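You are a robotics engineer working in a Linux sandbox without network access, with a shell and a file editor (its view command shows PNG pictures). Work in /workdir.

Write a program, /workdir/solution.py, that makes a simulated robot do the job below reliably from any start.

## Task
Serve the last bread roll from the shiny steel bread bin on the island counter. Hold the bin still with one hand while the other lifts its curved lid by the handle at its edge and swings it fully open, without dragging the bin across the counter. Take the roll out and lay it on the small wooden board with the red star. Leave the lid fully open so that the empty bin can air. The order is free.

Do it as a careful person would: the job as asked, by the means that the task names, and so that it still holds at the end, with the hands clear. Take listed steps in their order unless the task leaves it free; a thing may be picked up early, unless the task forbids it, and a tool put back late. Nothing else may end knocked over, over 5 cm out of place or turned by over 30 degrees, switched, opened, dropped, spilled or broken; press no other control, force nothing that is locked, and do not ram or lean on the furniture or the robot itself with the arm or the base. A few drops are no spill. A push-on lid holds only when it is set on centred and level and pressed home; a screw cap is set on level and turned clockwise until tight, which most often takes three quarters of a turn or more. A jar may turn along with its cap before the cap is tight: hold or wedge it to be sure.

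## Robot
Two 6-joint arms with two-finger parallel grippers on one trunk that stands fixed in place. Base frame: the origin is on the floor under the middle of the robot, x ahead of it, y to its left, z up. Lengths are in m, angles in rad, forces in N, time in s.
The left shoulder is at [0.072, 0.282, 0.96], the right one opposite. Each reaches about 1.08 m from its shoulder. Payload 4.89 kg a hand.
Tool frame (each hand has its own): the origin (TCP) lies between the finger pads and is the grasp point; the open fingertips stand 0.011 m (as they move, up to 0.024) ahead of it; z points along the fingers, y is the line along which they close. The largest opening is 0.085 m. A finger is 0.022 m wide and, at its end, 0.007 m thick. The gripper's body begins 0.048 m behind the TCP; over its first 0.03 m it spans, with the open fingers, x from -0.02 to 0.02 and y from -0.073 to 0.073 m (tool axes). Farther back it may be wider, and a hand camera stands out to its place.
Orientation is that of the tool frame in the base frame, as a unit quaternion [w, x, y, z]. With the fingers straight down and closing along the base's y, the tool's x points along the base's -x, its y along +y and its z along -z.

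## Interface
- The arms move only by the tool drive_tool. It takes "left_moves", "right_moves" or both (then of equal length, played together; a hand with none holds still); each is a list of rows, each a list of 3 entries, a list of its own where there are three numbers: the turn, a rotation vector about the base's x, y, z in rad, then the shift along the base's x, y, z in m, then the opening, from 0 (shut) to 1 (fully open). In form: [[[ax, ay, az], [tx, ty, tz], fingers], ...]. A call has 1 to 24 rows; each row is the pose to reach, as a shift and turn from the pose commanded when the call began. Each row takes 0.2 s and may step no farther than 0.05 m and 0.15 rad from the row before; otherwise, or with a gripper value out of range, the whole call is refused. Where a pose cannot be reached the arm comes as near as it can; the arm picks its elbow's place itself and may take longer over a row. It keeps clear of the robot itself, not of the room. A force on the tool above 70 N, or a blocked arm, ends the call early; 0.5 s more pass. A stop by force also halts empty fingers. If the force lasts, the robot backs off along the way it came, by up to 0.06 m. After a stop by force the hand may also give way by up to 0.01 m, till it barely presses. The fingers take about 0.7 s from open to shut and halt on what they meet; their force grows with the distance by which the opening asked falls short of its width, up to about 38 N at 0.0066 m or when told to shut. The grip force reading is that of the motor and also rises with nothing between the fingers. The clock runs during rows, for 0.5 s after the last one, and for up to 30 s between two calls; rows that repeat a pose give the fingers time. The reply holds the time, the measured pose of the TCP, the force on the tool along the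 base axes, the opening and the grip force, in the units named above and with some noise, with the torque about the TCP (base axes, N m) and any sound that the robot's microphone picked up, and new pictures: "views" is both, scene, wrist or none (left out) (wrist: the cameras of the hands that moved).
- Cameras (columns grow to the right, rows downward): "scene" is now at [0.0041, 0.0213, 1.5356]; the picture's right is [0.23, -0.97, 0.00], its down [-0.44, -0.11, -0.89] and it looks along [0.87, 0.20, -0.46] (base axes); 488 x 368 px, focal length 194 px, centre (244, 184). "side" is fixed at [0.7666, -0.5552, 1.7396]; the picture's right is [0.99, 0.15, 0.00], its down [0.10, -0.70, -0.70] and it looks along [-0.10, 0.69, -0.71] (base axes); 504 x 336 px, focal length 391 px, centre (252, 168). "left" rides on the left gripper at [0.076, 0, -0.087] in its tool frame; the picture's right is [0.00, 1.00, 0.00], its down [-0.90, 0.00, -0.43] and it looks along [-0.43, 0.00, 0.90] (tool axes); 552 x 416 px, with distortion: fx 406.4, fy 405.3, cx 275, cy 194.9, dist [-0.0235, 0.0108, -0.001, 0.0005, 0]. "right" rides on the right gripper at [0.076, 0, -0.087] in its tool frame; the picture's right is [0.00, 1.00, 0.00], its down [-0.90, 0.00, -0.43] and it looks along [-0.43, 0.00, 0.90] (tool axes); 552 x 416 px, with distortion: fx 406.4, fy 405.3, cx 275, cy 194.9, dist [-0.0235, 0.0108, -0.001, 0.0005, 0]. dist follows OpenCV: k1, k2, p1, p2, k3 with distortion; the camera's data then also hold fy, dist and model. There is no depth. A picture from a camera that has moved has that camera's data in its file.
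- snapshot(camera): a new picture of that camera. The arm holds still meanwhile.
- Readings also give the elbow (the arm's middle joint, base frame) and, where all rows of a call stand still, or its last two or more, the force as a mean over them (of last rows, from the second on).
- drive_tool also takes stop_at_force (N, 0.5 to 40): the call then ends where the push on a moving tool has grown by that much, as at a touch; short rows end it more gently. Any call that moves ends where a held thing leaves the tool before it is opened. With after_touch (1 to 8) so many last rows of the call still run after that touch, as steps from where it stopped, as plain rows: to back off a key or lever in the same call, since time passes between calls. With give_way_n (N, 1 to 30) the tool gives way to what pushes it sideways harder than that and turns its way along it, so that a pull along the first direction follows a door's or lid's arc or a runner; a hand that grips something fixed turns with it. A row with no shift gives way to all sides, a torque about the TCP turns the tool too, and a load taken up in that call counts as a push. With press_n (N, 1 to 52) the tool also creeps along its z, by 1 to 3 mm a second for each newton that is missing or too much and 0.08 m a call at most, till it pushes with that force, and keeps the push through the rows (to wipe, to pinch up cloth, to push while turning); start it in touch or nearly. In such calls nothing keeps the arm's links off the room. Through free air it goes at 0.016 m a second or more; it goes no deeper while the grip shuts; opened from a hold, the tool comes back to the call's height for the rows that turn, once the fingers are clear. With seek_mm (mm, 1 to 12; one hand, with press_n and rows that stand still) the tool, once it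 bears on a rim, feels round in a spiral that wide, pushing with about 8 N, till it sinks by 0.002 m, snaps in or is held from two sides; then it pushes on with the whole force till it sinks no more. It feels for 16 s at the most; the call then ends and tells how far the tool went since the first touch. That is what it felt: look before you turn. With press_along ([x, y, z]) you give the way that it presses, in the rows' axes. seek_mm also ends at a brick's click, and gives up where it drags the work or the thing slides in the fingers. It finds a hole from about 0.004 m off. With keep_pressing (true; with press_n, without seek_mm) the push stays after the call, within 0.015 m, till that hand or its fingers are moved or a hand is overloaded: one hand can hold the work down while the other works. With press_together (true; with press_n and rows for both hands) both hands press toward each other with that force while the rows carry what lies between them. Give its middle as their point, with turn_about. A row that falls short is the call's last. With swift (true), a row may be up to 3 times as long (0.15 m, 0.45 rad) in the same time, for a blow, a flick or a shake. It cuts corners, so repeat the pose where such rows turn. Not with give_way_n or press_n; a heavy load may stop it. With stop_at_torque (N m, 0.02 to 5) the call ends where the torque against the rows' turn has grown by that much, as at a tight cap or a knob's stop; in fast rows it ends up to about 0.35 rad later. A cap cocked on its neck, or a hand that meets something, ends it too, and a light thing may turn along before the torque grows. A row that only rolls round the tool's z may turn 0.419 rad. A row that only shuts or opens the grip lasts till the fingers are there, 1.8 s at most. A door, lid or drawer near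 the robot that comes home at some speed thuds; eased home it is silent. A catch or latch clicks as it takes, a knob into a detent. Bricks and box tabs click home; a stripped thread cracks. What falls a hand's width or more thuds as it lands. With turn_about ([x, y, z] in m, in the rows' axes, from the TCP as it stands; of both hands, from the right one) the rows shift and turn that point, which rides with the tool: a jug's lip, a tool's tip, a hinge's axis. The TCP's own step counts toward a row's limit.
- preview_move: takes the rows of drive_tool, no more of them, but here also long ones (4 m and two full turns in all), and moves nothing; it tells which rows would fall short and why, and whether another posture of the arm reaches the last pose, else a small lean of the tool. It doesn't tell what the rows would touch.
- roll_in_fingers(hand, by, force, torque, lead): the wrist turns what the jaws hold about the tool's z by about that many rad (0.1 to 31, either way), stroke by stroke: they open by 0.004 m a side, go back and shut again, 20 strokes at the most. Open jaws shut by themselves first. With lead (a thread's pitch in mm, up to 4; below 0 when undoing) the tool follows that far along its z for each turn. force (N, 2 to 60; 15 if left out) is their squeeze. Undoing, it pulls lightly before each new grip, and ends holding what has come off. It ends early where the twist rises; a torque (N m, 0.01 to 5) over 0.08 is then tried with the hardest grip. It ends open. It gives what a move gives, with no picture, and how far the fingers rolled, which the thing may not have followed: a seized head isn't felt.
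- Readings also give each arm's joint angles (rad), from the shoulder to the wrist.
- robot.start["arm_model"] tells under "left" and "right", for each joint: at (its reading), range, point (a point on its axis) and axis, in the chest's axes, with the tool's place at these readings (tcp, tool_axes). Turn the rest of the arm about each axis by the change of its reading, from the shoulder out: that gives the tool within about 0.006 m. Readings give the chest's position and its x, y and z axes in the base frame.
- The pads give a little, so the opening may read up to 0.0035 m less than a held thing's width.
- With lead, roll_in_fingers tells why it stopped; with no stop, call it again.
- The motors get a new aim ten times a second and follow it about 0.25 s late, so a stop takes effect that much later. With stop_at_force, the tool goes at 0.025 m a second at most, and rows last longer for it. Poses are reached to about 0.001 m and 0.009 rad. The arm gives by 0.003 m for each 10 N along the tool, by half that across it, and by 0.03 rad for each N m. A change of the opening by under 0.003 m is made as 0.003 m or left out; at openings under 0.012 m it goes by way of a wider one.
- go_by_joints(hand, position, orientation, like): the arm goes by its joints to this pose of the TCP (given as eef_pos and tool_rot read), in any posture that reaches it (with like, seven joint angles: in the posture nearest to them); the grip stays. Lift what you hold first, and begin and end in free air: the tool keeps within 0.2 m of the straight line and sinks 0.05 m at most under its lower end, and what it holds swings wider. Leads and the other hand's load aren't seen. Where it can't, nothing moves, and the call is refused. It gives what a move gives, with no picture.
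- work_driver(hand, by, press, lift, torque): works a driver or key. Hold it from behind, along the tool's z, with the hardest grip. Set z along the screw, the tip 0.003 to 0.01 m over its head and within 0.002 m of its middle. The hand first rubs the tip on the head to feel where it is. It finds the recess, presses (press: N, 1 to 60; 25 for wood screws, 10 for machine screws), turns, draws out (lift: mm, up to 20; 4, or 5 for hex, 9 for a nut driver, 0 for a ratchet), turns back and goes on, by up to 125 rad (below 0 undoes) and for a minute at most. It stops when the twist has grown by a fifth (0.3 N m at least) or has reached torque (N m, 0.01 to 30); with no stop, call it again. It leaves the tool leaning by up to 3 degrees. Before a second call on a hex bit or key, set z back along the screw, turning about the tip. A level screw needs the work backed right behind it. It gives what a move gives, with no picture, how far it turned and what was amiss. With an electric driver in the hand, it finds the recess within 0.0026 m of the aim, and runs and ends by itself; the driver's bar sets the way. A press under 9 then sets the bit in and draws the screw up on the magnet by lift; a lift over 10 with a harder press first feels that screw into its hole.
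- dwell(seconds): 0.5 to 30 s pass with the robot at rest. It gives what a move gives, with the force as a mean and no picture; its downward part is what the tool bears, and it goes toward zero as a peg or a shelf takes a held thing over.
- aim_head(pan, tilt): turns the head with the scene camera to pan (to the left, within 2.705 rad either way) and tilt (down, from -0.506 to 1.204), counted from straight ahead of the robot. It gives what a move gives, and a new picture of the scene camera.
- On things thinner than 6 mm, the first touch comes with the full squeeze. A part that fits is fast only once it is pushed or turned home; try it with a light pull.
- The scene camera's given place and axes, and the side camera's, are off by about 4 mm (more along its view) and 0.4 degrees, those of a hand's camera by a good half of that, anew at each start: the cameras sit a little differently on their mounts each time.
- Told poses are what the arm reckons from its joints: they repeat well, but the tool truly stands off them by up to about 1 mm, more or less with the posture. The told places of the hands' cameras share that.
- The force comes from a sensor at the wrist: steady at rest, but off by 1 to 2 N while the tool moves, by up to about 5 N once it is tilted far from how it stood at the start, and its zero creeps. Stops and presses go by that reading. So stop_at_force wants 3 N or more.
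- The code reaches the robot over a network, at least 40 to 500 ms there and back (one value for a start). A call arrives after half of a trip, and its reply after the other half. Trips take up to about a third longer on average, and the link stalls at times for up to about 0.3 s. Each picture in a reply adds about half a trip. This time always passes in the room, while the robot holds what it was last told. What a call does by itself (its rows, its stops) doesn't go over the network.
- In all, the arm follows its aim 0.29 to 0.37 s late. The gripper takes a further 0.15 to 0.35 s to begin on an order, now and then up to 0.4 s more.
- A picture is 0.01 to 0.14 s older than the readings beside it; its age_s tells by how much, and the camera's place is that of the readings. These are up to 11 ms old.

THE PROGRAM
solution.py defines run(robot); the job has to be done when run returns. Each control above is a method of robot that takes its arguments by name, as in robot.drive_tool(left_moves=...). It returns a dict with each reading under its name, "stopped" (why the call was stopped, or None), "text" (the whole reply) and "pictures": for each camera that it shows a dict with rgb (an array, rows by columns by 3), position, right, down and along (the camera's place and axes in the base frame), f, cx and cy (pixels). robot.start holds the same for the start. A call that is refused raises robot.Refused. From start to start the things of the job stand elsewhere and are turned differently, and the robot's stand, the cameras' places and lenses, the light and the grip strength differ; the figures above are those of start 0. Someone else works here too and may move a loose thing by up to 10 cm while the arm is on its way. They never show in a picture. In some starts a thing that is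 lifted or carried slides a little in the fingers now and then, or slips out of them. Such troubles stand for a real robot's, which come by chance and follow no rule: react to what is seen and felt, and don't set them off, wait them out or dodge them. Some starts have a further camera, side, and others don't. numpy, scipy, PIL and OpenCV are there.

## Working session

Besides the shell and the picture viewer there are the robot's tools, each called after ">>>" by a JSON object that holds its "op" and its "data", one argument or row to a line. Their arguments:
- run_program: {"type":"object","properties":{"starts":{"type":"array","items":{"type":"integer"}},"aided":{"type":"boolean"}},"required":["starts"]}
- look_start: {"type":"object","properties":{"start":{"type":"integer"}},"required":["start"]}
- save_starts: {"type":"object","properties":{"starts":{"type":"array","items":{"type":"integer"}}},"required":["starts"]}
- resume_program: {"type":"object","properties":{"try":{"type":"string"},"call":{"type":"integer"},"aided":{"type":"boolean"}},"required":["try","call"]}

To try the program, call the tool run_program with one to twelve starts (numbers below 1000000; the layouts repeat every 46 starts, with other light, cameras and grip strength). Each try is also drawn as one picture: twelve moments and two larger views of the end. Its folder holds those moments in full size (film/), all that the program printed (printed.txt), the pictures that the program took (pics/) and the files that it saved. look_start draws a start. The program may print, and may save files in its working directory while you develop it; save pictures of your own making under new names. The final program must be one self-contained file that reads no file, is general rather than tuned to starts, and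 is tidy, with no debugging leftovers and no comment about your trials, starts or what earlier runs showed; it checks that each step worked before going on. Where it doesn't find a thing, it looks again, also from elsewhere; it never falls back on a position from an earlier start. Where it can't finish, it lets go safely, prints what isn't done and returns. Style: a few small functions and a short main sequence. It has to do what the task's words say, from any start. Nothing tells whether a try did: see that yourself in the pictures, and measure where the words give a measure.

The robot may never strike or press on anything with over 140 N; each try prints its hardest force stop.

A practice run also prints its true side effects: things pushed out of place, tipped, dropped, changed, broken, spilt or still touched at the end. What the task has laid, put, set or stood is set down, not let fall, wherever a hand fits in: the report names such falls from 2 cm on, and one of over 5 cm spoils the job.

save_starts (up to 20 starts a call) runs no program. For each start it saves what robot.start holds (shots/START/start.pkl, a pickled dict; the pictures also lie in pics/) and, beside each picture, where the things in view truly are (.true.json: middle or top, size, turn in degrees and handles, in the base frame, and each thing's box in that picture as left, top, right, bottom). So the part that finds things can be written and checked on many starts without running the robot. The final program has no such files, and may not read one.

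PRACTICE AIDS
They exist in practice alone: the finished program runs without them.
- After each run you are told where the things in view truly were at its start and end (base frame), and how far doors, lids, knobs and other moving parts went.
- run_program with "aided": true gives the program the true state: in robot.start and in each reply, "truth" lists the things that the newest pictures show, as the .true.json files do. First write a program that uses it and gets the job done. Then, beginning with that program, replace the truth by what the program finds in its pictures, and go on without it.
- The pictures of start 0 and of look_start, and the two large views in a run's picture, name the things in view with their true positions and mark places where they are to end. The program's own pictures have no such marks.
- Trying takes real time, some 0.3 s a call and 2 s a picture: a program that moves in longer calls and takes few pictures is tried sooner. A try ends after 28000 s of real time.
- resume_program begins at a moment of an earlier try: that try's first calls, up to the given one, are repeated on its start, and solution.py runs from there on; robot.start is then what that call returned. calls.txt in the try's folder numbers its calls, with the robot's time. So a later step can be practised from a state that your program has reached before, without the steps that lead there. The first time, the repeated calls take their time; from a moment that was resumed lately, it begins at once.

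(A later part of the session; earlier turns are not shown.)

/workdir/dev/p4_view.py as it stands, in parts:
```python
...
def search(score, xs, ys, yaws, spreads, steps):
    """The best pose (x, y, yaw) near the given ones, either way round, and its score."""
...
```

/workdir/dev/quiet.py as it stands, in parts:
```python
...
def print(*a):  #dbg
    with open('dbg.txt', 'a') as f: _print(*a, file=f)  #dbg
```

>>> {"op": "run_program", "data": {
  "starts": [2338,2343,2302,2322,2319,2314,2345,2316,2301,2310,2313,2330]
}}

```text
start 2338: the program ran to its end; ended at 253 s after 125 calls; force stops 0; side effects: none; picture: runs/043_start2338/film.png
truly, at the start (base frame, m): bread bin middle [0.825, 0.195, 1.029], turned -123.0 degrees; bread bin lid middle [0.762, 0.236, 1.06], turned to -0.0 degrees (shut 0.0, open 82.0); breakfast board middle [0.917, -0.119, 0.956], turned 2.0 degrees
truly, at the end (base frame, m): bread bin middle [0.825, 0.195, 1.029], turned -123.0 degrees; bread bin lid middle [0.883, 0.158, 1.065], turned to 82.0 degrees (shut 0.0, open 82.0); bread roll middle [0.915, -0.119, 0.982]; breakfast board middle [0.917, -0.119, 0.956], turned 2.0 degrees
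truly, parts that move: bread bin lid turns from 0 (shut) to 82 (open) degrees: -0 at the start, -0 to 82 on the way, 82 at the end; tin cupboard top drawer slides from 0 (shut) to 225 (open) mm: 0 at the start, 0 to 0 on the way, 0 at the end

start 2343: the program ran to its end; ended at 262 s after 124 calls; force stops 0; side effects: none; picture: runs/043_start2343/film.png
truly, at the start (base frame, m): bread bin middle [0.841, 0.216, 1.029], turned -117.0 degrees; bread bin lid middle [0.774, 0.251, 1.06], turned to -0.0 degrees (shut 0.0, open 82.0); breakfast board middle [0.918, -0.111, 0.956], turned 148.0 degrees
truly, at the end (base frame, m): bread bin middle [0.841, 0.216, 1.029], turned -118.0 degrees; bread bin lid middle [0.902, 0.184, 1.065], turned to 82.0 degrees (shut 0.0, open 82.0); bread roll middle [0.914, -0.109, 0.982]; breakfast board middle [0.918, -0.111, 0.956], turned 148.0 degrees
truly, parts that move: bread bin lid turns from 0 (shut) to 82 (open) degrees: -0 at the start, -0 to 82 on the way, 82 at the end; tin cupboard top drawer slides from 0 (shut) to 225 (open) mm: 0 at the start, 0 to 0 on the way, 0 at the end

start 2302: the program ran to its end; ended at 194 s after 89 calls; force stops 0; side effects: none; picture: runs/043_start2302/film.png
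truly, at the start (base frame, m): bread bin middle [0.895, 0.178, 1.029], turned -90.0 degrees; bread bin lid middle [0.82, 0.178, 1.06], turned to -0.0 degrees (shut 0.0, open 82.0); breakfast board middle [0.944, -0.079, 0.956], turned 80.0 degrees
truly, at the end (base frame, m): bread bin middle [0.895, 0.178, 1.029], turned -90.0 degrees; bread bin lid middle [0.964, 0.178, 1.065], turned to 82.0 degrees (shut 0.0, open 82.0); bread roll middle [0.928, -0.074, 0.982]; breakfast board middle [0.944, -0.079, 0.956], turned 80.0 degrees
truly, parts that move: bread bin lid turns from 0 (shut) to 82 (open) degrees: -0 at the start, -0 to 82 on the way, 82 at the end; tin cupboard top drawer slides from 0 (shut) to 225 (open) mm: 0 at the start, 0 to 0 on the way, 0 at the end

start 2322: the program ran to its end; ended at 208 s after 89 calls; force stops 0; side effects: none; picture: runs/043_start2322/film.png
truly, at the start (base frame, m): bread bin middle [0.816, 0.149, 1.029], turned -113.0 degrees; bread bin lid middle [0.747, 0.179, 1.06], turned to -0.0 degrees (shut 0.0, open 82.0); breakfast board middle [0.836, -0.146, 0.956], turned 104.0 degrees; apple middle [0.743, -0.38, 0.988], turned 90.0 degrees
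truly, at the end (base frame, m): bread bin middle [0.816, 0.149, 1.029], turned -113.0 degrees; bread bin lid middle [0.879, 0.122, 1.065], turned to 82.0 degrees (shut 0.0, open 82.0); bread roll middle [0.804, -0.154, 0.982]; breakfast board middle [0.836, -0.146, 0.956], turned 104.0 degrees
truly, parts that move: bread bin lid turns from 0 (shut) to 82 (open) degrees: -0 at the start, -0 to 82 on the way, 82 at the end; tin cupboard top drawer slides from 0 (shut) to 225 (open) mm: 0 at the start, 0 to 0 on the way, 0 at the end; salad cupboard top drawer slides from 0 (shut) to 225 (open) mm: 0 at the start, 0 to 0 on the way, 0 at the end

start 2319: the program ran to its end; ended at 194 s after 95 calls; force stops 0; side effects: none; picture: runs/043_start2319/film.png
truly, at the start (base frame, m): bread bin middle [0.893, 0.192, 1.029], turned -147.0 degrees; bread bin lid middle [0.853, 0.255, 1.06], turned to -0.0 degrees (shut 0.0, open 82.0); breakfast board middle [0.865, -0.123, 0.956], turned -179.0 degrees
truly, at the end (base frame, m): bread bin middle [0.893, 0.192, 1.029], turned -147.0 degrees; bread bin lid middle [0.93, 0.134, 1.065], turned to 82.0 degrees (shut 0.0, open 82.0); bread roll middle [0.871, -0.119, 0.982]; breakfast board middle [0.865, -0.123, 0.956], turned -179.0 degrees
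truly, parts that move: bread bin lid turns from 0 (shut) to 82 (open) degrees: -0 at the start, -0 to 82 on the way, 82 at the end; tin cupboard top drawer slides from 0 (shut) to 225 (open) mm: 0 at the start, 0 to 0 on the way, 0 at the end; salad cupboard top drawer slides from 0 (shut) to 225 (open) mm: 0 at the start, 0 to 0 on the way, 0 at the end

start 2314: the program ran to its end; ended at 182 s after 90 calls; force stops 0; side effects: none; picture: runs/043_start2314/film.png
truly, at the start (base frame, m): bread bin middle [0.796, 0.241, 1.029], turned -143.0 degrees; bread bin lid middle [0.751, 0.301, 1.06], turned to -0.0 degrees (shut 0.0, open 82.0); breakfast board middle [0.884, -0.145, 0.956], turned 95.0 degrees
truly, at the end (base frame, m): bread bin middle [0.796, 0.241, 1.029], turned -143.0 degrees; bread bin lid middle [0.838, 0.186, 1.065], turned to 82.0 degrees (shut 0.0, open 82.0); bread roll middle [0.868, -0.144, 0.982]; breakfast board middle [0.884, -0.145, 0.956], turned 95.0 degrees
truly, parts that move: bread bin lid turns from 0 (shut) to 82 (open) degrees: -0 at the start, -0 to 82 on the way, 82 at the end; tin cupboard top drawer slides from 0 (shut) to 225 (open) mm: 0 at the start, 0 to 0 on the way, 0 at the end

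start 2345: the program ran to its end; ended at 183 s after 88 calls; force stops 0; side effects: none; picture: runs/043_start2345/film.png
truly, at the start (base frame, m): bread bin middle [0.759, 0.122, 1.029], turned -120.0 degrees; bread bin lid middle [0.694, 0.16, 1.06], turned to -0.0 degrees (shut 0.0, open 82.0); breakfast board middle [0.751, -0.179, 0.956], turned 73.0 degrees
truly, at the end (base frame, m): bread bin middle [0.759, 0.122, 1.029], turned -120.0 degrees; bread bin lid middle [0.819, 0.088, 1.065], turned to 82.0 degrees (shut 0.0, open 82.0); bread roll middle [0.735, -0.167, 0.982]; breakfast board middle [0.751, -0.179, 0.956], turned 73.0 degrees
truly, parts that move: bread bin lid turns from 0 (shut) to 82 (open) degrees: -0 at the start, -0 to 82 on the way, 82 at the end; tin cupboard top drawer slides from 0 (shut) to 225 (open) mm: 0 at the start, 0 to 0 on the way, 0 at the end; salad cupboard top drawer slides from 0 (shut) to 225 (open) mm: 0 at the start, 0 to 0 on the way, 0 at the end

start 2316: the program ran to its end; ended at 169 s after 89 calls; force stops 0; side effects: none; picture: runs/043_start2316/film.png
truly, at the start (base frame, m): bread bin middle [0.86, 0.15, 1.029], turned -90.0 degrees; bread bin lid middle [0.785, 0.15, 1.06], turned to -0.0 degrees (shut 0.0, open 82.0); breakfast board middle [0.814, -0.093, 0.956], turned 97.0 degrees
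truly, at the end (base frame, m): bread bin middle [0.86, 0.15, 1.029], turned -90.0 degrees; bread bin lid middle [0.929, 0.15, 1.065], turned to 82.0 degrees (shut 0.0, open 82.0); bread roll middle [0.815, -0.084, 0.982]; breakfast board middle [0.814, -0.093, 0.956], turned 97.0 degrees
truly, parts that move: bread bin lid turns from 0 (shut) to 82 (open) degrees: -0 at the start, -0 to 82 on the way, 82 at the end; tin cupboard top drawer slides from 0 (shut) to 225 (open) mm: 0 at the start, 0 to 0 on the way, 0 at the end

start 2301: the program ran to its end; ended at 185 s after 94 calls; force stops 0; side effects: none; picture: runs/043_start2301/film.png
truly, at the start (base frame, m): bread bin middle [0.858, 0.253, 1.029], turned -12.0 degrees; bread bin lid middle [0.843, 0.18, 1.06], turned to -0.0 degrees (shut 0.0, open 82.0); breakfast board middle [0.731, -0.126, 0.956], turned -80.0 degrees
truly, at the end (base frame, m): bread bin middle [0.858, 0.253, 1.029], turned -12.0 degrees; bread bin lid middle [0.872, 0.32, 1.065], turned to 82.0 degrees (shut 0.0, open 82.0); bread roll middle [0.73, -0.126, 0.982]; breakfast board middle [0.731, -0.126, 0.956], turned -80.0 degrees
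truly, parts that move: bread bin lid turns from 0 (shut) to 82 (open) degrees: -0 at the start, -0 to 82 on the way, 82 at the end; tin cupboard top drawer slides from 0 (shut) to 225 (open) mm: 0 at the start, 0 to 0 on the way, 0 at the end; salad cupboard top drawer slides from 0 (shut) to 225 (open) mm: 0 at the start, 0 to 0 on the way, 0 at the end

start 2310: the program ran to its end; ended at 188 s after 95 calls; force stops 0; side effects: none; picture: runs/043_start2310/film.png
truly, at the start (base frame, m): bread bin middle [0.901, 0.169, 1.029], turned -14.0 degrees; bread bin lid middle [0.882, 0.097, 1.06], turned to -0.0 degrees (shut 0.0, open 82.0); breakfast board middle [0.805, -0.16, 0.956], turned 86.0 degrees
truly, at the end (base frame, m): bread bin middle [0.901, 0.169, 1.029], turned -14.0 degrees; bread bin lid middle [0.918, 0.236, 1.065], turned to 82.0 degrees (shut 0.0, open 82.0); bread roll middle [0.807, -0.169, 0.982]; breakfast board middle [0.805, -0.16, 0.956], turned 86.0 degrees
truly, parts that move: bread bin lid turns from 0 (shut) to 82 (open) degrees: -0 at the start, -0 to 82 on the way, 82 at the end; tin cupboard top drawer slides from 0 (shut) to 225 (open) mm: 0 at the start, 0 to 0 on the way, 0 at the end; salad cupboard top drawer slides from 0 (shut) to 225 (open) mm: 0 at the start, 0 to 0 on the way, 0 at the end

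start 2313: the program ran to its end; ended at 184 s after 92 calls; force stops 0; side effects: none; picture: runs/043_start2313/film.png
truly, at the start (base frame, m): bread bin middle [0.839, 0.198, 1.029], turned -11.0 degrees; bread bin lid middle [0.825, 0.125, 1.06], turned to -0.0 degrees (shut 0.0, open 82.0); breakfast board middle [0.76, -0.131, 0.956], turned -114.0 degrees
truly, at the end (base frame, m): bread bin middle [0.839, 0.198, 1.029], turned -11.0 degrees; bread bin lid middle [0.852, 0.266, 1.065], turned to 82.0 degrees (shut 0.0, open 82.0); bread roll middle [0.765, -0.131, 0.982]; breakfast board middle [0.76, -0.131, 0.956], turned -114.0 degrees
truly, parts that move: bread bin lid turns from 0 (shut) to 82 (open) degrees: -0 at the start, -0 to 82 on the way, 82 at the end; tin cupboard top drawer slides from 0 (shut) to 225 (open) mm: 0 at the start, 0 to 0 on the way, 0 at the end; salad cupboard top drawer slides from 0 (shut) to 225 (open) mm: 0 at the start, 0 to 0 on the way, 0 at the end

start 2330: the program ran to its end; ended at 170 s after 88 calls; force stops 0; side effects: none; picture: runs/043_start2330/film.png
truly, at the start (base frame, m): bread bin middle [0.853, 0.215, 1.029], turned -61.0 degrees; bread bin lid middle [0.788, 0.178, 1.06], turned to -0.0 degrees (shut 0.0, open 82.0); breakfast board middle [0.797, -0.15, 0.956], turned 88.0 degrees
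truly, at the end (base frame, m): bread bin middle [0.856, 0.218, 1.029], turned -60.0 degrees; bread bin lid middle [0.915, 0.252, 1.066], turned to 81.4 degrees (shut 0.0, open 82.0); bread roll middle [0.797, -0.154, 0.982]; breakfast board middle [0.797, -0.15, 0.956], turned 88.0 degrees
truly, parts that move: bread bin lid turns from 0 (shut) to 82 (open) degrees: -0 at the start, -0 to 81.4 on the way, 81.4 at the end; tin cupboard top drawer slides from 0 (shut) to 225 (open) mm: 0 at the start, 0 to 0 on the way, 0 at the end; salad cupboard top drawer slides from 0 (shut) to 225 (open) mm: 0 at the start, 0 to 0 on the way, 0 at the end
```

```bash
cd /workdir && cat > dev/chk.sh <<'EOF'
#!/bin/bash
for d in /workdir/runs/$1_start*; do
 echo "$(basename $d) opens $(grep -c '^OPEN' $d/dbg.txt) carries $(grep -c '^CARRY' $d/dbg.txt) notes $(grep -c 'NOTE' $d/dbg.txt) short $(grep -c SHORT $d/dbg.txt) | $(grep 'set down' $d/dbg.txt | tr -s ' ' | tr '\n' ' ') | $(tail -1 $d/dbg.txt | cut -c1-60)"
 grep -h NOTE $d/dbg.txt | head -3
done
EOF
chmod +x dev/chk.sh; dev/chk.sh 043; grep -E "OPEN|hold |swing|refit|STOP" runs/043_start2330/dbg.txt | cut -c1-150
```

```text
043_start2301 opens 1 carries 1 notes 0 short 0 |  set down True [ 0.0008 0.0002 -0.0045]  | Done: the roll lies on the board and the lid is fully open.
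043_start2302 opens 1 carries 1 notes 0 short 0 |  set down True [ 0.0002 -0.0004 -0.0024]  | Done: the roll lies on the board and the lid is fully open.
043_start2310 opens 1 carries 1 notes 0 short 0 |  set down True [ 0.0004 0.0004 -0.0044]  | Done: the roll lies on the board and the lid is fully open.
043_start2313 opens 1 carries 1 notes 0 short 0 |  set down True [-0.0009 0.0004 -0.0016]  | Done: the roll lies on the board and the lid is fully open.
043_start2314 opens 1 carries 1 notes 0 short 0 |  set down True [-0.0001 -0.0003 0.0017]  | Done: the roll lies on the board and the lid is fully open.
043_start2316 opens 1 carries 1 notes 0 short 0 |  set down True [-0.0001 -0.0003 -0.0044]  | Done: the roll lies on the board and the lid is fully open.
043_start2319 opens 1 carries 1 notes 0 short 0 |  set down True [-0.0003 0.0006 -0.0049]  | Done: the roll lies on the board and the lid is fully open.
043_start2322 opens 1 carries 1 notes 0 short 0 |  set down True [-0.0004 -0. -0.0021]  | Done: the roll lies on the board and the lid is fully open.
043_start2330 opens 1 carries 1 notes 0 short 1 |  set down True [-0.0006 0.0005 0.0006]  | Done: the roll lies on the board and the lid is fully open.
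043_start2338 opens 1 carries 2 notes 0 short 0 |  set down True [-0.0011 -0.0004 -0.0045]  set down True [-0.0001 -0.0007 -0.0012]  | Done: the roll lies on the board and the lid is fully open.
043_start2343 opens 1 carries 2 notes 0 short 0 |  set down True [ 0.0001 0.0003 -0.0009]  set down True [-0.0006 0.0001 -0.0014]  | Done: the roll lies on the board and the lid is fully open.
043_start2345 opens 1 carries 1 notes 0 short 0 |  set down True [-0.0002 -0.0001 -0.0001]  | Done: the roll lies on the board and the lid is fully open.
OPEN 0.27140766422429885 right [ 1.    1.57  0.    0.31 -0.84 -1.  ] [-0.17  0.26 -0.26  1.  ]
   refit [0.8517 0.2143 3.6525] [0.78 0.61 1.12 0.95] opened 0.0
   STOP right stopped in row 14 (right hand): the force on the tool changed by as much as was asked; the commanded
   STOP right stopped in row 4 (right hand): the force on the tool changed by as much as was asked; the commanded 
   hold [-0.0015 -0.0013 -0.0013] [ 3.7  0.4 30.3]
   swing 26.8 0.008 [0.3, -2.1, -4.5]
   swing 54.0 0.008 [-2.3, -1.3, 1.4]
   swing 79.0 0.008 [-0.8, 1.1, 3.3]
   swing 83.4 0.0076 [0.3, -0.5, 0.1]
   STOP left stopped in row 22 (left hand): the force on the tool changed by as much as was asked; the commanded 
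```

>>> {"op": "run_program", "data": {
  "starts": [2300,2303,2304,2305,2306,2307,2308,2309,2311,2312,2315,2317]
}}

```text
start 2300: the program ran to its end; ended at 164 s after 87 calls; force stops 0; side effects: none; picture: runs/044_start2300/film.png
truly, at the start (base frame, m): bread bin middle [0.91, 0.2, 1.029], turned -90.0 degrees; bread bin lid middle [0.835, 0.2, 1.06], turned to -0.0 degrees (shut 0.0, open 82.0); breakfast board middle [0.894, -0.078, 0.956], turned 99.0 degrees
truly, at the end (base frame, m): bread bin middle [0.91, 0.2, 1.029], turned -90.0 degrees; bread bin lid middle [0.979, 0.2, 1.065], turned to 82.0 degrees (shut 0.0, open 82.0); bread roll middle [0.895, -0.073, 0.982]; breakfast board middle [0.894, -0.078, 0.956], turned 99.0 degrees; apple middle [0.793, -0.33, 0.988], turned 90.0 degrees
truly, parts that move: bread bin lid turns from 0 (shut) to 82 (open) degrees: -0 at the start, -0 to 82 on the way, 82 at the end; tin cupboard top drawer slides from 0 (shut) to 225 (open) mm: 0 at the start, 0 to 0 on the way, 0 at the end

start 2303: the program ran to its end; ended at 186 s after 88 calls; force stops 0; side effects: none; picture: runs/044_start2303/film.png
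truly, at the start (base frame, m): bread bin middle [0.874, 0.211, 1.029], turned -99.0 degrees; bread bin lid middle [0.8, 0.223, 1.06], turned to -0.0 degrees (shut 0.0, open 82.0); breakfast board middle [0.836, -0.11, 0.956], turned -87.0 degrees
truly, at the end (base frame, m): bread bin middle [0.874, 0.211, 1.029], turned -99.0 degrees; bread bin lid middle [0.942, 0.2, 1.065], turned to 82.0 degrees (shut 0.0, open 82.0); bread roll middle [0.842, -0.113, 0.982]; breakfast board middle [0.836, -0.11, 0.956], turned -87.0 degrees
truly, parts that move: bread bin lid turns from 0 (shut) to 82 (open) degrees: -0 at the start, -0 to 82 on the way, 82 at the end; tin cupboard top drawer slides from 0 (shut) to 225 (open) mm: 0 at the start, 0 to 0 on the way, 0 at the end

start 2304: the program ran to its end; ended at 194 s after 94 calls; force stops 0; side effects: none; picture: runs/044_start2304/film.png
truly, at the start (base frame, m): bread bin middle [0.812, 0.205, 1.029], turned -147.0 degrees; bread bin lid middle [0.771, 0.268, 1.06], turned to -0.0 degrees (shut 0.0, open 82.0); breakfast board middle [0.676, -0.176, 0.956], turned -98.0 degrees
truly, at the end (base frame, m): bread bin middle [0.812, 0.205, 1.029], turned -147.0 degrees; bread bin lid middle [0.849, 0.147, 1.065], turned to 82.0 degrees (shut 0.0, open 82.0); bread roll middle [0.679, -0.175, 0.982]; breakfast board middle [0.676, -0.176, 0.956], turned -98.0 degrees
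truly, parts that move: bread bin lid turns from 0 (shut) to 82 (open) degrees: -0 at the start, -0 to 82 on the way, 82 at the end; tin cupboard top drawer slides from 0 (shut) to 225 (open) mm: 0 at the start, 0 to 0 on the way, 0 at the end; salad cupboard top drawer slides from 0 (shut) to 225 (open) mm: 0 at the start, 0 to 0 on the way, 0 at the end

start 2305: the program ran to its end; ended at 173 s after 89 calls; force stops 0; side effects: none; picture: runs/044_start2305/film.png
truly, at the start (base frame, m): bread bin middle [0.823, 0.164, 1.029], turned -29.0 degrees; bread bin lid middle [0.787, 0.098, 1.06], turned to -0.0 degrees (shut 0.0, open 82.0); breakfast board middle [0.906, -0.174, 0.956], turned -72.0 degrees
truly, at the end (base frame, m): bread bin middle [0.823, 0.164, 1.029], turned -29.0 degrees; bread bin lid middle [0.856, 0.224, 1.065], turned to 82.0 degrees (shut 0.0, open 82.0); bread roll middle [0.91, -0.175, 0.982]; breakfast board middle [0.906, -0.174, 0.956], turned -71.0 degrees
truly, parts that move: bread bin lid turns from 0 (shut) to 82 (open) degrees: -0 at the start, -0 to 82 on the way, 82 at the end; tin cupboard top drawer slides from 0 (shut) to 225 (open) mm: 0 at the start, 0 to 0 on the way, 0 at the end

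start 2306: the program ran to its end; ended at 172 s after 88 calls; force stops 0; side effects: none; picture: runs/044_start2306/film.png
truly, at the start (base frame, m): bread bin middle [0.96, 0.15, 1.029], turned -90.0 degrees; bread bin lid middle [0.885, 0.15, 1.06], turned to -0.0 degrees (shut 0.0, open 82.0); breakfast board middle [0.849, -0.088, 0.956], turned -88.0 degrees
truly, at the end (base frame, m): bread bin middle [0.96, 0.15, 1.029], turned -90.0 degrees; bread bin lid middle [1.029, 0.15, 1.065], turned to 82.0 degrees (shut 0.0, open 82.0); bread roll middle [0.851, -0.081, 0.982]; breakfast board middle [0.849, -0.088, 0.956], turned -88.0 degrees
truly, parts that move: bread bin lid turns from 0 (shut) to 82 (open) degrees: -0 at the start, -0 to 82 on the way, 82 at the end; tin cupboard top drawer slides from 0 (shut) to 225 (open) mm: 0 at the start, 0 to 0 on the way, 0 at the end

start 2307: the program ran to its end; ended at 173 s after 89 calls; force stops 0; side effects: none; picture: runs/044_start2307/film.png
truly, at the start (base frame, m): bread bin middle [0.91, 0.15, 1.029], turned -90.0 degrees; bread bin lid middle [0.835, 0.15, 1.06], turned to -0.0 degrees (shut 0.0, open 82.0); breakfast board middle [0.82, -0.133, 0.956], turned 71.0 degrees
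truly, at the end (base frame, m): bread bin middle [0.91, 0.15, 1.029], turned -90.0 degrees; bread bin lid middle [0.979, 0.15, 1.065], turned to 82.0 degrees (shut 0.0, open 82.0); bread roll middle [0.823, -0.134, 0.982]; breakfast board middle [0.82, -0.133, 0.956], turned 71.0 degrees
truly, parts that move: bread bin lid turns from 0 (shut) to 82 (open) degrees: -0 at the start, -0 to 82 on the way, 82 at the end; tin cupboard top drawer slides from 0 (shut) to 225 (open) mm: 0 at the start, 0 to 0 on the way, 0 at the end; salad cupboard top drawer slides from 0 (shut) to 225 (open) mm: 0 at the start, 0 to 0 on the way, 0 at the end

start 2308: the program ran to its end; ended at 212 s after 117 calls; force stops 0; side effects: none; picture: runs/044_start2308/film.png
truly, at the start (base frame, m): bread bin middle [0.908, 0.232, 1.029], turned -109.0 degrees; bread bin lid middle [0.837, 0.257, 1.06], turned to -0.0 degrees (shut 0.0, open 82.0); breakfast board middle [0.86, -0.046, 0.956], turned 80.0 degrees
truly, at the end (base frame, m): bread bin middle [0.908, 0.232, 1.029], turned -109.0 degrees; bread bin lid middle [0.973, 0.209, 1.065], turned to 82.0 degrees (shut 0.0, open 82.0); bread roll middle [0.863, -0.045, 0.982]; breakfast board middle [0.86, -0.046, 0.956], turned 80.0 degrees; apple middle [0.793, -0.33, 0.988], turned 90.0 degrees
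truly, parts that move: bread bin lid turns from 0 (shut) to 82 (open) degrees: -0 at the start, -0 to 82 on the way, 82 at the end; tin cupboard top drawer slides from 0 (shut) to 225 (open) mm: 0 at the start, 0 to 0 on the way, 0 at the end

start 2309: the program ran to its end; ended at 168 s after 89 calls; force stops 0; side effects: none; picture: runs/044_start2309/film.png
truly, at the start (base frame, m): bread bin middle [0.874, 0.222, 1.029], turned -109.0 degrees; bread bin lid middle [0.803, 0.247, 1.06], turned to -0.0 degrees (shut 0.0, open 82.0); breakfast board middle [0.844, -0.095, 0.956], turned 82.0 degrees
truly, at the end (base frame, m): bread bin middle [0.874, 0.222, 1.029], turned -109.0 degrees; bread bin lid middle [0.939, 0.199, 1.065], turned to 82.0 degrees (shut 0.0, open 82.0); bread roll middle [0.829, -0.092, 0.982]; breakfast board middle [0.844, -0.095, 0.956], turned 82.0 degrees
truly, parts that move: bread bin lid turns from 0 (shut) to 82 (open) degrees: -0 at the start, -0 to 82 on the way, 82 at the end; tin cupboard top drawer slides from 0 (shut) to 225 (open) mm: 0 at the start, 0 to 0 on the way, 0 at the end; salad cupboard top drawer slides from 0 (shut) to 225 (open) mm: 0 at the start, 0 to 0 on the way, 0 at the end

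start 2311: the program ran to its end; ended at 176 s after 88 calls; force stops 0; side effects: none; picture: runs/044_start2311/film.png
truly, at the start (base frame, m): bread bin middle [0.824, 0.273, 1.029], turned -82.0 degrees; bread bin lid middle [0.75, 0.263, 1.06], turned to -0.0 degrees (shut 0.0, open 82.0); breakfast board middle [0.674, -0.069, 0.956], turned -98.0 degrees
truly, at the end (base frame, m): bread bin middle [0.824, 0.273, 1.029], turned -82.0 degrees; bread bin lid middle [0.892, 0.282, 1.065], turned to 82.0 degrees (shut 0.0, open 82.0); bread roll middle [0.673, -0.062, 0.982]; breakfast board middle [0.674, -0.069, 0.956], turned -98.0 degrees; apple middle [0.743, -0.33, 0.988], turned 90.0 degrees; apple middle [0.813, -0.289, 0.988], turned 140.0 degrees; fruit bowl middle [0.79, -0.33, 0.993], turned 90.0 degrees
truly, parts that move: bread bin lid turns from 0 (shut) to 82 (open) degrees: -0 at the start, -0 to 82 on the way, 82 at the end; tin cupboard top drawer slides from 0 (shut) to 225 (open) mm: 0 at the start, 0 to 0 on the way, 0 at the end; salad cupboard top drawer slides from 0 (shut) to 225 (open) mm: 0 at the start, 0 to 0 on the way, 0 at the end

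start 2312: the program ran to its end; ended at 176 s after 91 calls; force stops 0; side effects: none; picture: runs/044_start2312/film.png
truly, at the start (base frame, m): bread bin middle [0.827, 0.204, 1.029], turned -166.0 degrees; bread bin lid middle [0.809, 0.277, 1.06], turned to -0.0 degrees (shut 0.0, open 82.0); breakfast board middle [0.776, -0.052, 0.956], turned 81.0 degrees
truly, at the end (base frame, m): bread bin middle [0.827, 0.204, 1.029], turned -166.0 degrees; bread bin lid middle [0.843, 0.138, 1.066], turned to 81.7 degrees (shut 0.0, open 82.0); bread roll middle [0.778, -0.049, 0.982]; breakfast board middle [0.776, -0.052, 0.956], turned 81.0 degrees; apple middle [0.743, -0.33, 0.988], turned 90.0 degrees; apple middle [0.813, -0.289, 0.988], turned 140.0 degrees; fruit bowl middle [0.79, -0.33, 0.993], turned 90.0 degrees
truly, parts that move: bread bin lid turns from 0 (shut) to 82 (open) degrees: -0 at the start, -0 to 81.8 on the way, 81.7 at the end; tin cupboard top drawer slides from 0 (shut) to 225 (open) mm: 0 at the start, 0 to 0 on the way, 0 at the end

start 2315: the program ran to its end; ended at 171 s after 90 calls; force stops 0; side effects: none; picture: runs/044_start2315/film.png
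truly, at the start (base frame, m): bread bin middle [0.825, 0.3, 1.029], turned -122.0 degrees; bread bin lid middle [0.762, 0.34, 1.06], turned to -0.0 degrees (shut 0.0, open 82.0); breakfast board middle [0.818, -0.012, 0.956], turned 115.0 degrees
truly, at the end (base frame, m): bread bin middle [0.825, 0.3, 1.029], turned -122.0 degrees; bread bin lid middle [0.883, 0.263, 1.065], turned to 82.0 degrees (shut 0.0, open 82.0); bread roll middle [0.82, -0.008, 0.982]; breakfast board middle [0.818, -0.012, 0.956], turned 115.0 degrees; apple middle [0.793, -0.33, 0.988], turned 90.0 degrees
truly, parts that move: bread bin lid turns from 0 (shut) to 82 (open) degrees: -0 at the start, -0 to 82 on the way, 82 at the end; tin cupboard top drawer slides from 0 (shut) to 225 (open) mm: 0 at the start, 0 to 0 on the way, 0 at the end

start 2317: the program ran to its end; ended at 240 s after 130 calls; force stops 0; side effects: none; picture: runs/044_start2317/film.png
truly, at the start (base frame, m): bread bin middle [0.824, 0.176, 1.029], turned -150.0 degrees; bread bin lid middle [0.786, 0.241, 1.06], turned to -0.0 degrees (shut 0.0, open 82.0); breakfast board middle [0.914, -0.18, 0.956], turned 107.0 degrees
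truly, at the end (base frame, m): bread bin middle [0.824, 0.176, 1.029], turned -150.0 degrees; bread bin lid middle [0.859, 0.117, 1.065], turned to 82.0 degrees (shut 0.0, open 82.0); bread roll middle [0.913, -0.173, 0.982]; breakfast board middle [0.914, -0.18, 0.956], turned 107.0 degrees
truly, parts that move: bread bin lid turns from 0 (shut) to 82 (open) degrees: -0 at the start, -0 to 82 on the way, 82 at the end; tin cupboard top drawer slides from 0 (shut) to 225 (open) mm: 0 at the start, 0 to 0 on the way, 0 at the end
```

```bash
cd /workdir && dev/chk.sh 044; echo; grep -B6 -A3 SHORT runs/043_start2330/dbg.txt | cut -c1-330; echo; grep -vE "route|travel|mount|bowl|board " runs/044_start2308/dbg.txt | cut -c1-150
```

```text
044_start2300 opens 1 carries 1 notes 0 short 0 |  set down True [-0.0004 0.0009 0.0009]  | Done: the roll lies on the board and the lid is fully open.
044_start2303 opens 1 carries 1 notes 0 short 0 |  set down True [-0.0011 0.0003 -0.0005]  | Done: the roll lies on the board and the lid is fully open.
044_start2304 opens 1 carries 1 notes 0 short 0 |  set down True [ 0.0002 -0.0002 -0.0041]  | Done: the roll lies on the board and the lid is fully open.
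044_start2305 opens 1 carries 1 notes 0 short 0 |  set down True [ 0.0002 -0. 0.0014]  | Done: the roll lies on the board and the lid is fully open.
044_start2306 opens 1 carries 1 notes 0 short 0 |  set down True [ 0.0002 -0.0001 -0.0014]  | Done: the roll lies on the board and the lid is fully open.
044_start2307 opens 1 carries 1 notes 0 short 0 |  set down True [-0.0002 0.0002 -0.0037]  | Done: the roll lies on the board and the lid is fully open.
044_start2308 opens 1 carries 1 notes 0 short 0 |  set down True [-0.0003 0.0002 -0.0018]  | Done: the roll lies on the board and the lid is fully open.
044_start2309 opens 1 carries 1 notes 0 short 0 |  set down True [-0.0004 -0.0004 -0.0015]  | Done: the roll lies on the board and the lid is fully open.
044_start2311 opens 1 carries 1 notes 0 short 0 |  set down True [ 0.0003 -0.0002 0.0002]  | Done: the roll lies on the board and the lid is fully open.
044_start2312 opens 1 carries 1 notes 0 short 0 |  set down True [-0.0007 -0.0005 -0.0015]  | Done: the roll lies on the board and the lid is fully open.
044_start2315 opens 1 carries 1 notes 0 short 0 |  set down True [-0.0007 -0.001 -0.002 ]  | Done: the roll lies on the board and the lid is fully open.
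044_start2317 opens 1 carries 2 notes 0 short 0 |  set down True [-0.0006 -0.0008 -0.0038]  set down True [-0.0002 0.0005 -0.0007]  | Done: the roll lies on the board and the lid is fully open.

   touch right push 1.0 [-0.      0.      0.0074]
   hold [-0.0015 -0.0013 -0.0013] [ 3.7  0.4 30.3]
   swing 26.8 0.008 [0.3, -2.1, -4.5]
   swing 54.0 0.008 [-2.3, -1.3, 1.4]
   swing 79.0 0.008 [-0.8, 1.1, 3.3]
   swing 83.4 0.0076 [0.3, -0.5, 0.1]
   SHORT [] [ 0.28  0.92  0.59  2.33  1.19 -1.48] [-0.     0.001 -0.025]
SURVEY
   route left lack 0.000 gaps 0.055 0.121 min 0.055 bend 0.00
   travel left [0.0002 0.0008 0.0001] rows 22

SURVEY
   lid 0 margin 48 edges alone 0
   fit_bin [0.9083 0.2317 2.8034] [0.82 1.03] opened 0.0
OPEN 0.23886788465758257 right [ 1.    1.57  0.    0.31 -0.63 -1.  ] [ 0.    0.26 -0.52 -1.  ]
   refit [0.9083 0.2323 2.8034] [1.02 0.65 0.86 1.11] opened 0.0
   STOP right stopped in row 13 (right hand): the force on the tool changed by as much as was asked; the commanded
   touch right push 0.5 [-0.0001 -0.0007  0.0076]
   STOP right stopped in row 4 (right hand): the force on the tool changed by as much as was asked; the commanded 
   touch right push 0.6 [-0.0002 -0.0006  0.0077]
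   hold [-0.0009 -0.0007 -0.0007] [ 3.1  0.8 32.7]
   swing 26.8 0.0076 [2.0, 0.7, -2.2]
   swing 53.9 0.0076 [-0.5, 1.4, -0.2]
   swing 79.0 0.0076 [-0.4, 1.9, 1.2]
   STOP left stopped in row 10 (left hand): the force on the tool changed by as much as was asked; the commanded 
   swing 81.7 0.008 [-0.1, 0.7, 1.2]
SURVEY
   lid 82 margin 54 edges alone 82
   fit_bin [0.9083 0.2313 2.8014] [0.83 1.06] opened 81.7
LOCATE
   roll [0.911  0.307  4.2572] 1.78 [1.0, 0.78]
   look left 0.12
   roll [0.9078 0.3062 1.2232] 0.97 [0.97]
   carry left [0.62 0.08 0.  ] z [ 0.51  0.43 -0.74] x [-0.57 -0.48 -0.67]
   carry right [2.4177e+02 2.3590e+02 2.0000e-02] z [ 0.35  0.75 -0.56] x [0.24 0.51 0.83]
CARRY left 0.69
   roll [0.9096 0.307  0.6792] 0.73 [0.73]
   shift [0.0014 0.0005 0.0013]
   holds 0.0483 [1.1, 1.0, 1.2]
LAY [ 0.853 -0.041  0.989] 0.00
   holds 0.0483 [1.1, 1.4, 1.2]
   STOP left stopped in row 24 (left hand): the force on the tool changed by as much as was asked; the commanded 
   touch left push 1.7 [-0.0003  0.0002  0.0232]
   set down True [-0.0003  0.0002 -0.0018]
SURVEY
   lid 82 margin 50 edges alone 82
   fit_bin [0.9083 0.2313 2.8014] [0.83 1.04] opened 81.7
LOCATE
   roll [ 0.853  -0.0314 -0.2   ] 1.06 [0.79, 0.27]
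   look right 0.03
   roll [ 0.7894 -0.063   5.1284] 0.42 [0.42]
   look left 0.22
   roll [0.8504 0.3814 5.276 ] 0.07 [0.07]
   look right 0.03
   roll [ 0.8496 -0.0298  0.4916] 0.44 [0.44]
SURVEY
   lid 82 margin 24 edges alone 2
   fit_bin [0.908  0.2323 2.8074] [0.79 0.96] opened 81.7
   roll [ 0.7884 -0.0144  4.0412] 0.91 [0.48, 0.43]
   look right 0.01
   roll [ 0.8624 -0.046   2.818 ] 0.46 [0.46]
   look left 0.22
   roll [0.8486 0.3884 0.9672] 0.06 [0.06]
   look right 0.03
   roll [ 0.7874 -0.0592  5.0884] 0.43 [0.43]
SURVEY
   lid 82 margin 20 edges alone 2
   fit_bin [0.909  0.232  2.8054] [0.96 1.18] opened 81.7
   roll [ 0.8624 -0.0456  2.938 ] 1.10 [0.8, 0.3]
   look left 0.05
   roll [ 0.8636 -0.045  -0.24  ] 0.81 [0.81]
SURVEY
   lid 82 margin 48 edges alone 82
   fit_bin [0.908  0.2317 2.8034] [0.84 1.1 ] opened 81.7
```

```bash
cd /workdir/runs/044_start2308/pics && ls *.png | tr '\n' ' ' && python3 - <<'EOF'
import glob, cv2, numpy as np
f=sorted(glob.glob('*_right.png')+glob.glob('*_left.png'))
f=[x for x in f if int(x[:3])>85][:12]
ims=[cv2.putText(cv2.resize(cv2.imread(x),(414,312)),x,(5,20),0,0.6,(0,255,255),2) for x in f]
while len(ims)%3: ims.append(ims[0]*0)
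cv2.imwrite('/workdir/dev/v.png',np.vstack([np.hstack(ims[k:k+3]) for k in range(0,len(ims),3)]))
EOF
```

```text
000_left.png 000_right.png 000_scene.png 000_side.png 003_left.png 005_right.png 006_scene.png 007_side.png 011_right.png 012_left.png 051_left.png 052_right.png 053_scene.png 054_side.png 056_left.png 062_left.png 082_left.png 083_right.png 084_scene.png 085_side.png 096_left.png 097_right.png 098_scene.png 099_side.png 101_right.png 105_left.png 108_right.png 112_left.png 113_right.png 114_scene.png 115_side.png 118_right.png 122_left.png 125_right.png 129_left.png 130_right.png 131_scene.png 132_side.png 135_left.png 137_left.png 138_right.png 139_scene.png 140_side.png 
```

View /workdir/dev/v.png

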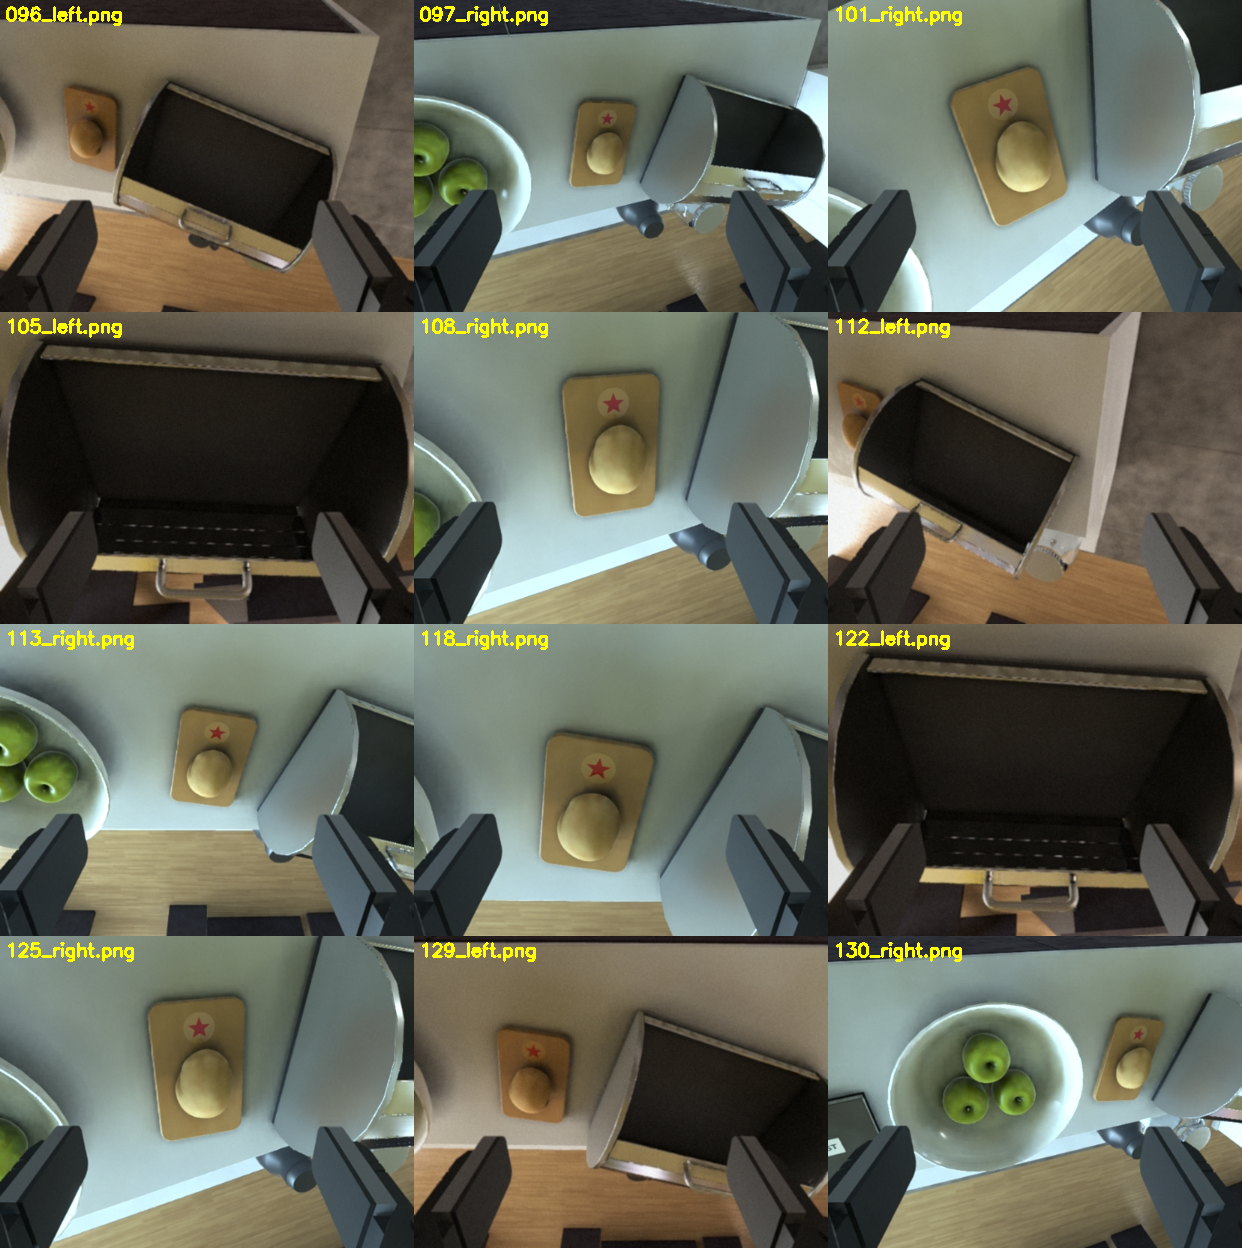

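```bash
cd /workdir/dev && cat > c1.py <<'EOF'
import glob, cv2, numpy as np, re, os
rows=[]
for d in sorted(glob.glob('../runs/*_start*')):
    if not os.path.exists(d+'/pics/000_left.png'): continue
    for cam in ('left','right','scene','side'):
        f=sorted(glob.glob(d+f'/pics/*_{cam}.png'))
        if len(f)<2: continue
        t=np.log(cv2.imread(f[1])[::4,::4,::-1].astype(float)+15)
        rows.append((re.search(r'start(\d+)',d).group(1),cam,np.median(t[...,0]-t[...,2]),np.median(t[...,0]-t[...,1]),os.path.basename(d)))
rows=list({r[:2]:r for r in rows}.values())
for cams in (('left','right'),('scene',),('side',)):
    v=np.array([r[2:4] for r in rows if r[1] in cams]); print(cams,len(v),'warmth',np.percentile(v[:,0],[0,2,10,50,90,100]).round(2),'redness',np.percentile(v[:,1],[0,2,10,50,90,100]).round(2))
for r in sorted([r for r in rows if r[1] in('left','right')],key=lambda r:r[3])[:14]: print(r[4],r[1],'%.2f %.2f'%r[2:4])
for f,(x,y) in (('108_right',(270,195)),('118_right',(232,272)),('135_left',None or (275,195))):
    im=cv2.imread(f'../runs/044_start2308/pics/{f}.png')[...,::-1].astype(float); t=np.log(im+15); p=t[y-15:y+15,x-15:x+15].reshape(-1,3)
    print(f,'roll',np.median(p[:,0]-p[:,2]).round(2),np.median(p[:,0]-p[:,1]).round(2),'picture',np.median(t[...,0]-t[...,2]).round(2),np.median(t[...,0]-t[...,1]).round(2))
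EOF
python3 c1.py; ls ../runs/*/log.pkl | wc -l; cat ov.py | head -30; cat ../runs/044_start2308/pics/108_right.json | head -c 700
```

```text
('left', 'right') 248 warmth [-0.05  0.09  0.14  0.23  0.29  0.44] redness [-0.1   0.02  0.04  0.09  0.13  0.23]
('scene',) 119 warmth [0.05 0.07 0.1  0.18 0.25 0.34] redness [0.   0.02 0.06 0.1  0.14 0.2 ]
('side',) 90 warmth [-0.03  0.01  0.04  0.14  0.22  0.27] redness [-0.05 -0.01  0.01  0.06  0.1   0.13]
044_start2308 right -0.05 -0.10
028_start36 right 0.00 -0.03
027_start1353 right 0.05 0.00
042_start2043 left 0.03 0.00
018_start329 right 0.11 0.01
010_start8 right 0.11 0.02
020_start93 left 0.04 0.02
044_start2312 right 0.16 0.02
043_start2330 right 0.15 0.02
013_start11 right 0.13 0.02
010_start29 right 0.13 0.02
013_start20 left 0.12 0.02
010_start8 left 0.11 0.02
028_start42 left 0.14 0.02
108_right roll 0.51 0.1 picture -0.03 -0.1
118_right roll 0.54 0.1 picture -0.03 -0.1
135_left roll 0.85 0.29 picture 0.3 0.09
105
import contextlib
from p6_job import *
from data import *

def tool(now,h): return np.array(now[h+'_eef_pos']),Rotation.from_quat(np.roll(now[h+'_tool_rot'],-1)).as_matrix()
def mounts(L):
    with contextlib.redirect_stdout(None): return {e['cam']:mount_error(e['pic'],*tool(e['now'],e['cam'])) for e in L if e['tag']=='survey'}
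def mkview(e,M=None):
    now=e['now']; balls=[arm_balls(h,np.delete(now[h+'_joint angles'],2),e['width'][h]) for h in SIDE]
    return View(e['pic'],tool(now,e['cam'])[1]@M[e['cam']] if M and e['cam'] in M else 0,balls)
def poly(im,V,P,col,sc):
    uv=(V.pixels(P)+0.5)*sc-0.5
    cv2.polylines(im,[np.round(np.clip(uv,-1e4,1e4)*16).astype(np.int32)],False,col,1,cv2.LINE_AA,4)
def dots(im,V,P,col,sc):
    for uv in np.clip((V.pixels(P.reshape(-1,3))+0.5)*sc,-1e4,1e4): cv2.circle(im,tuple(uv.astype(int)),1,col,-1)
def show(V,sc): return cv2.resize((255*(V.rgb[...,::-1]/255)**0.8).astype(np.uint8),None,fx=sc,fy=sc,interpolation=cv2.INTER_CUBIC)
def save(ims,cols):
    h=max(i.shape[0] for i in ims); w=max(i.shape[1] for i in ims)
    ims=[np.pad(i,((0,h-i.shape[0]),(0,w-i.shape[1]),(0,0))) for i in ims]
    while len(ims)%cols: ims.append(0*ims[0])
    cv2.imwrite('/workdir/dev/v.png',np.vstack([np.hstack(ims[k:k+cols]) for k in range(0,len(ims),cols)]))
def load(run):
    out=[]; f=open(f'/workdir/runs/{run}/log.pkl','rb')
    while True:
        try: out.append(pickle.load(f))
        except EOFError: return out
def vw(e): return mkview(e,e['mount'])
{"position": [0.6845, -0.0914, 1.2907], "right": [0.1879, 0.9499, 0.2495], "down": [0.8569, -0.2827, 0.4312], "along": [0.4801, 0.1328, -0.8671], "f": 406.4, "cx": 275.0, "cy": 194.9, "fy": 405.3, "dist": [-0.0235, 0.0108, -0.001, 0.0005, 0], "model": "radial", "age_s": 0.039}
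```

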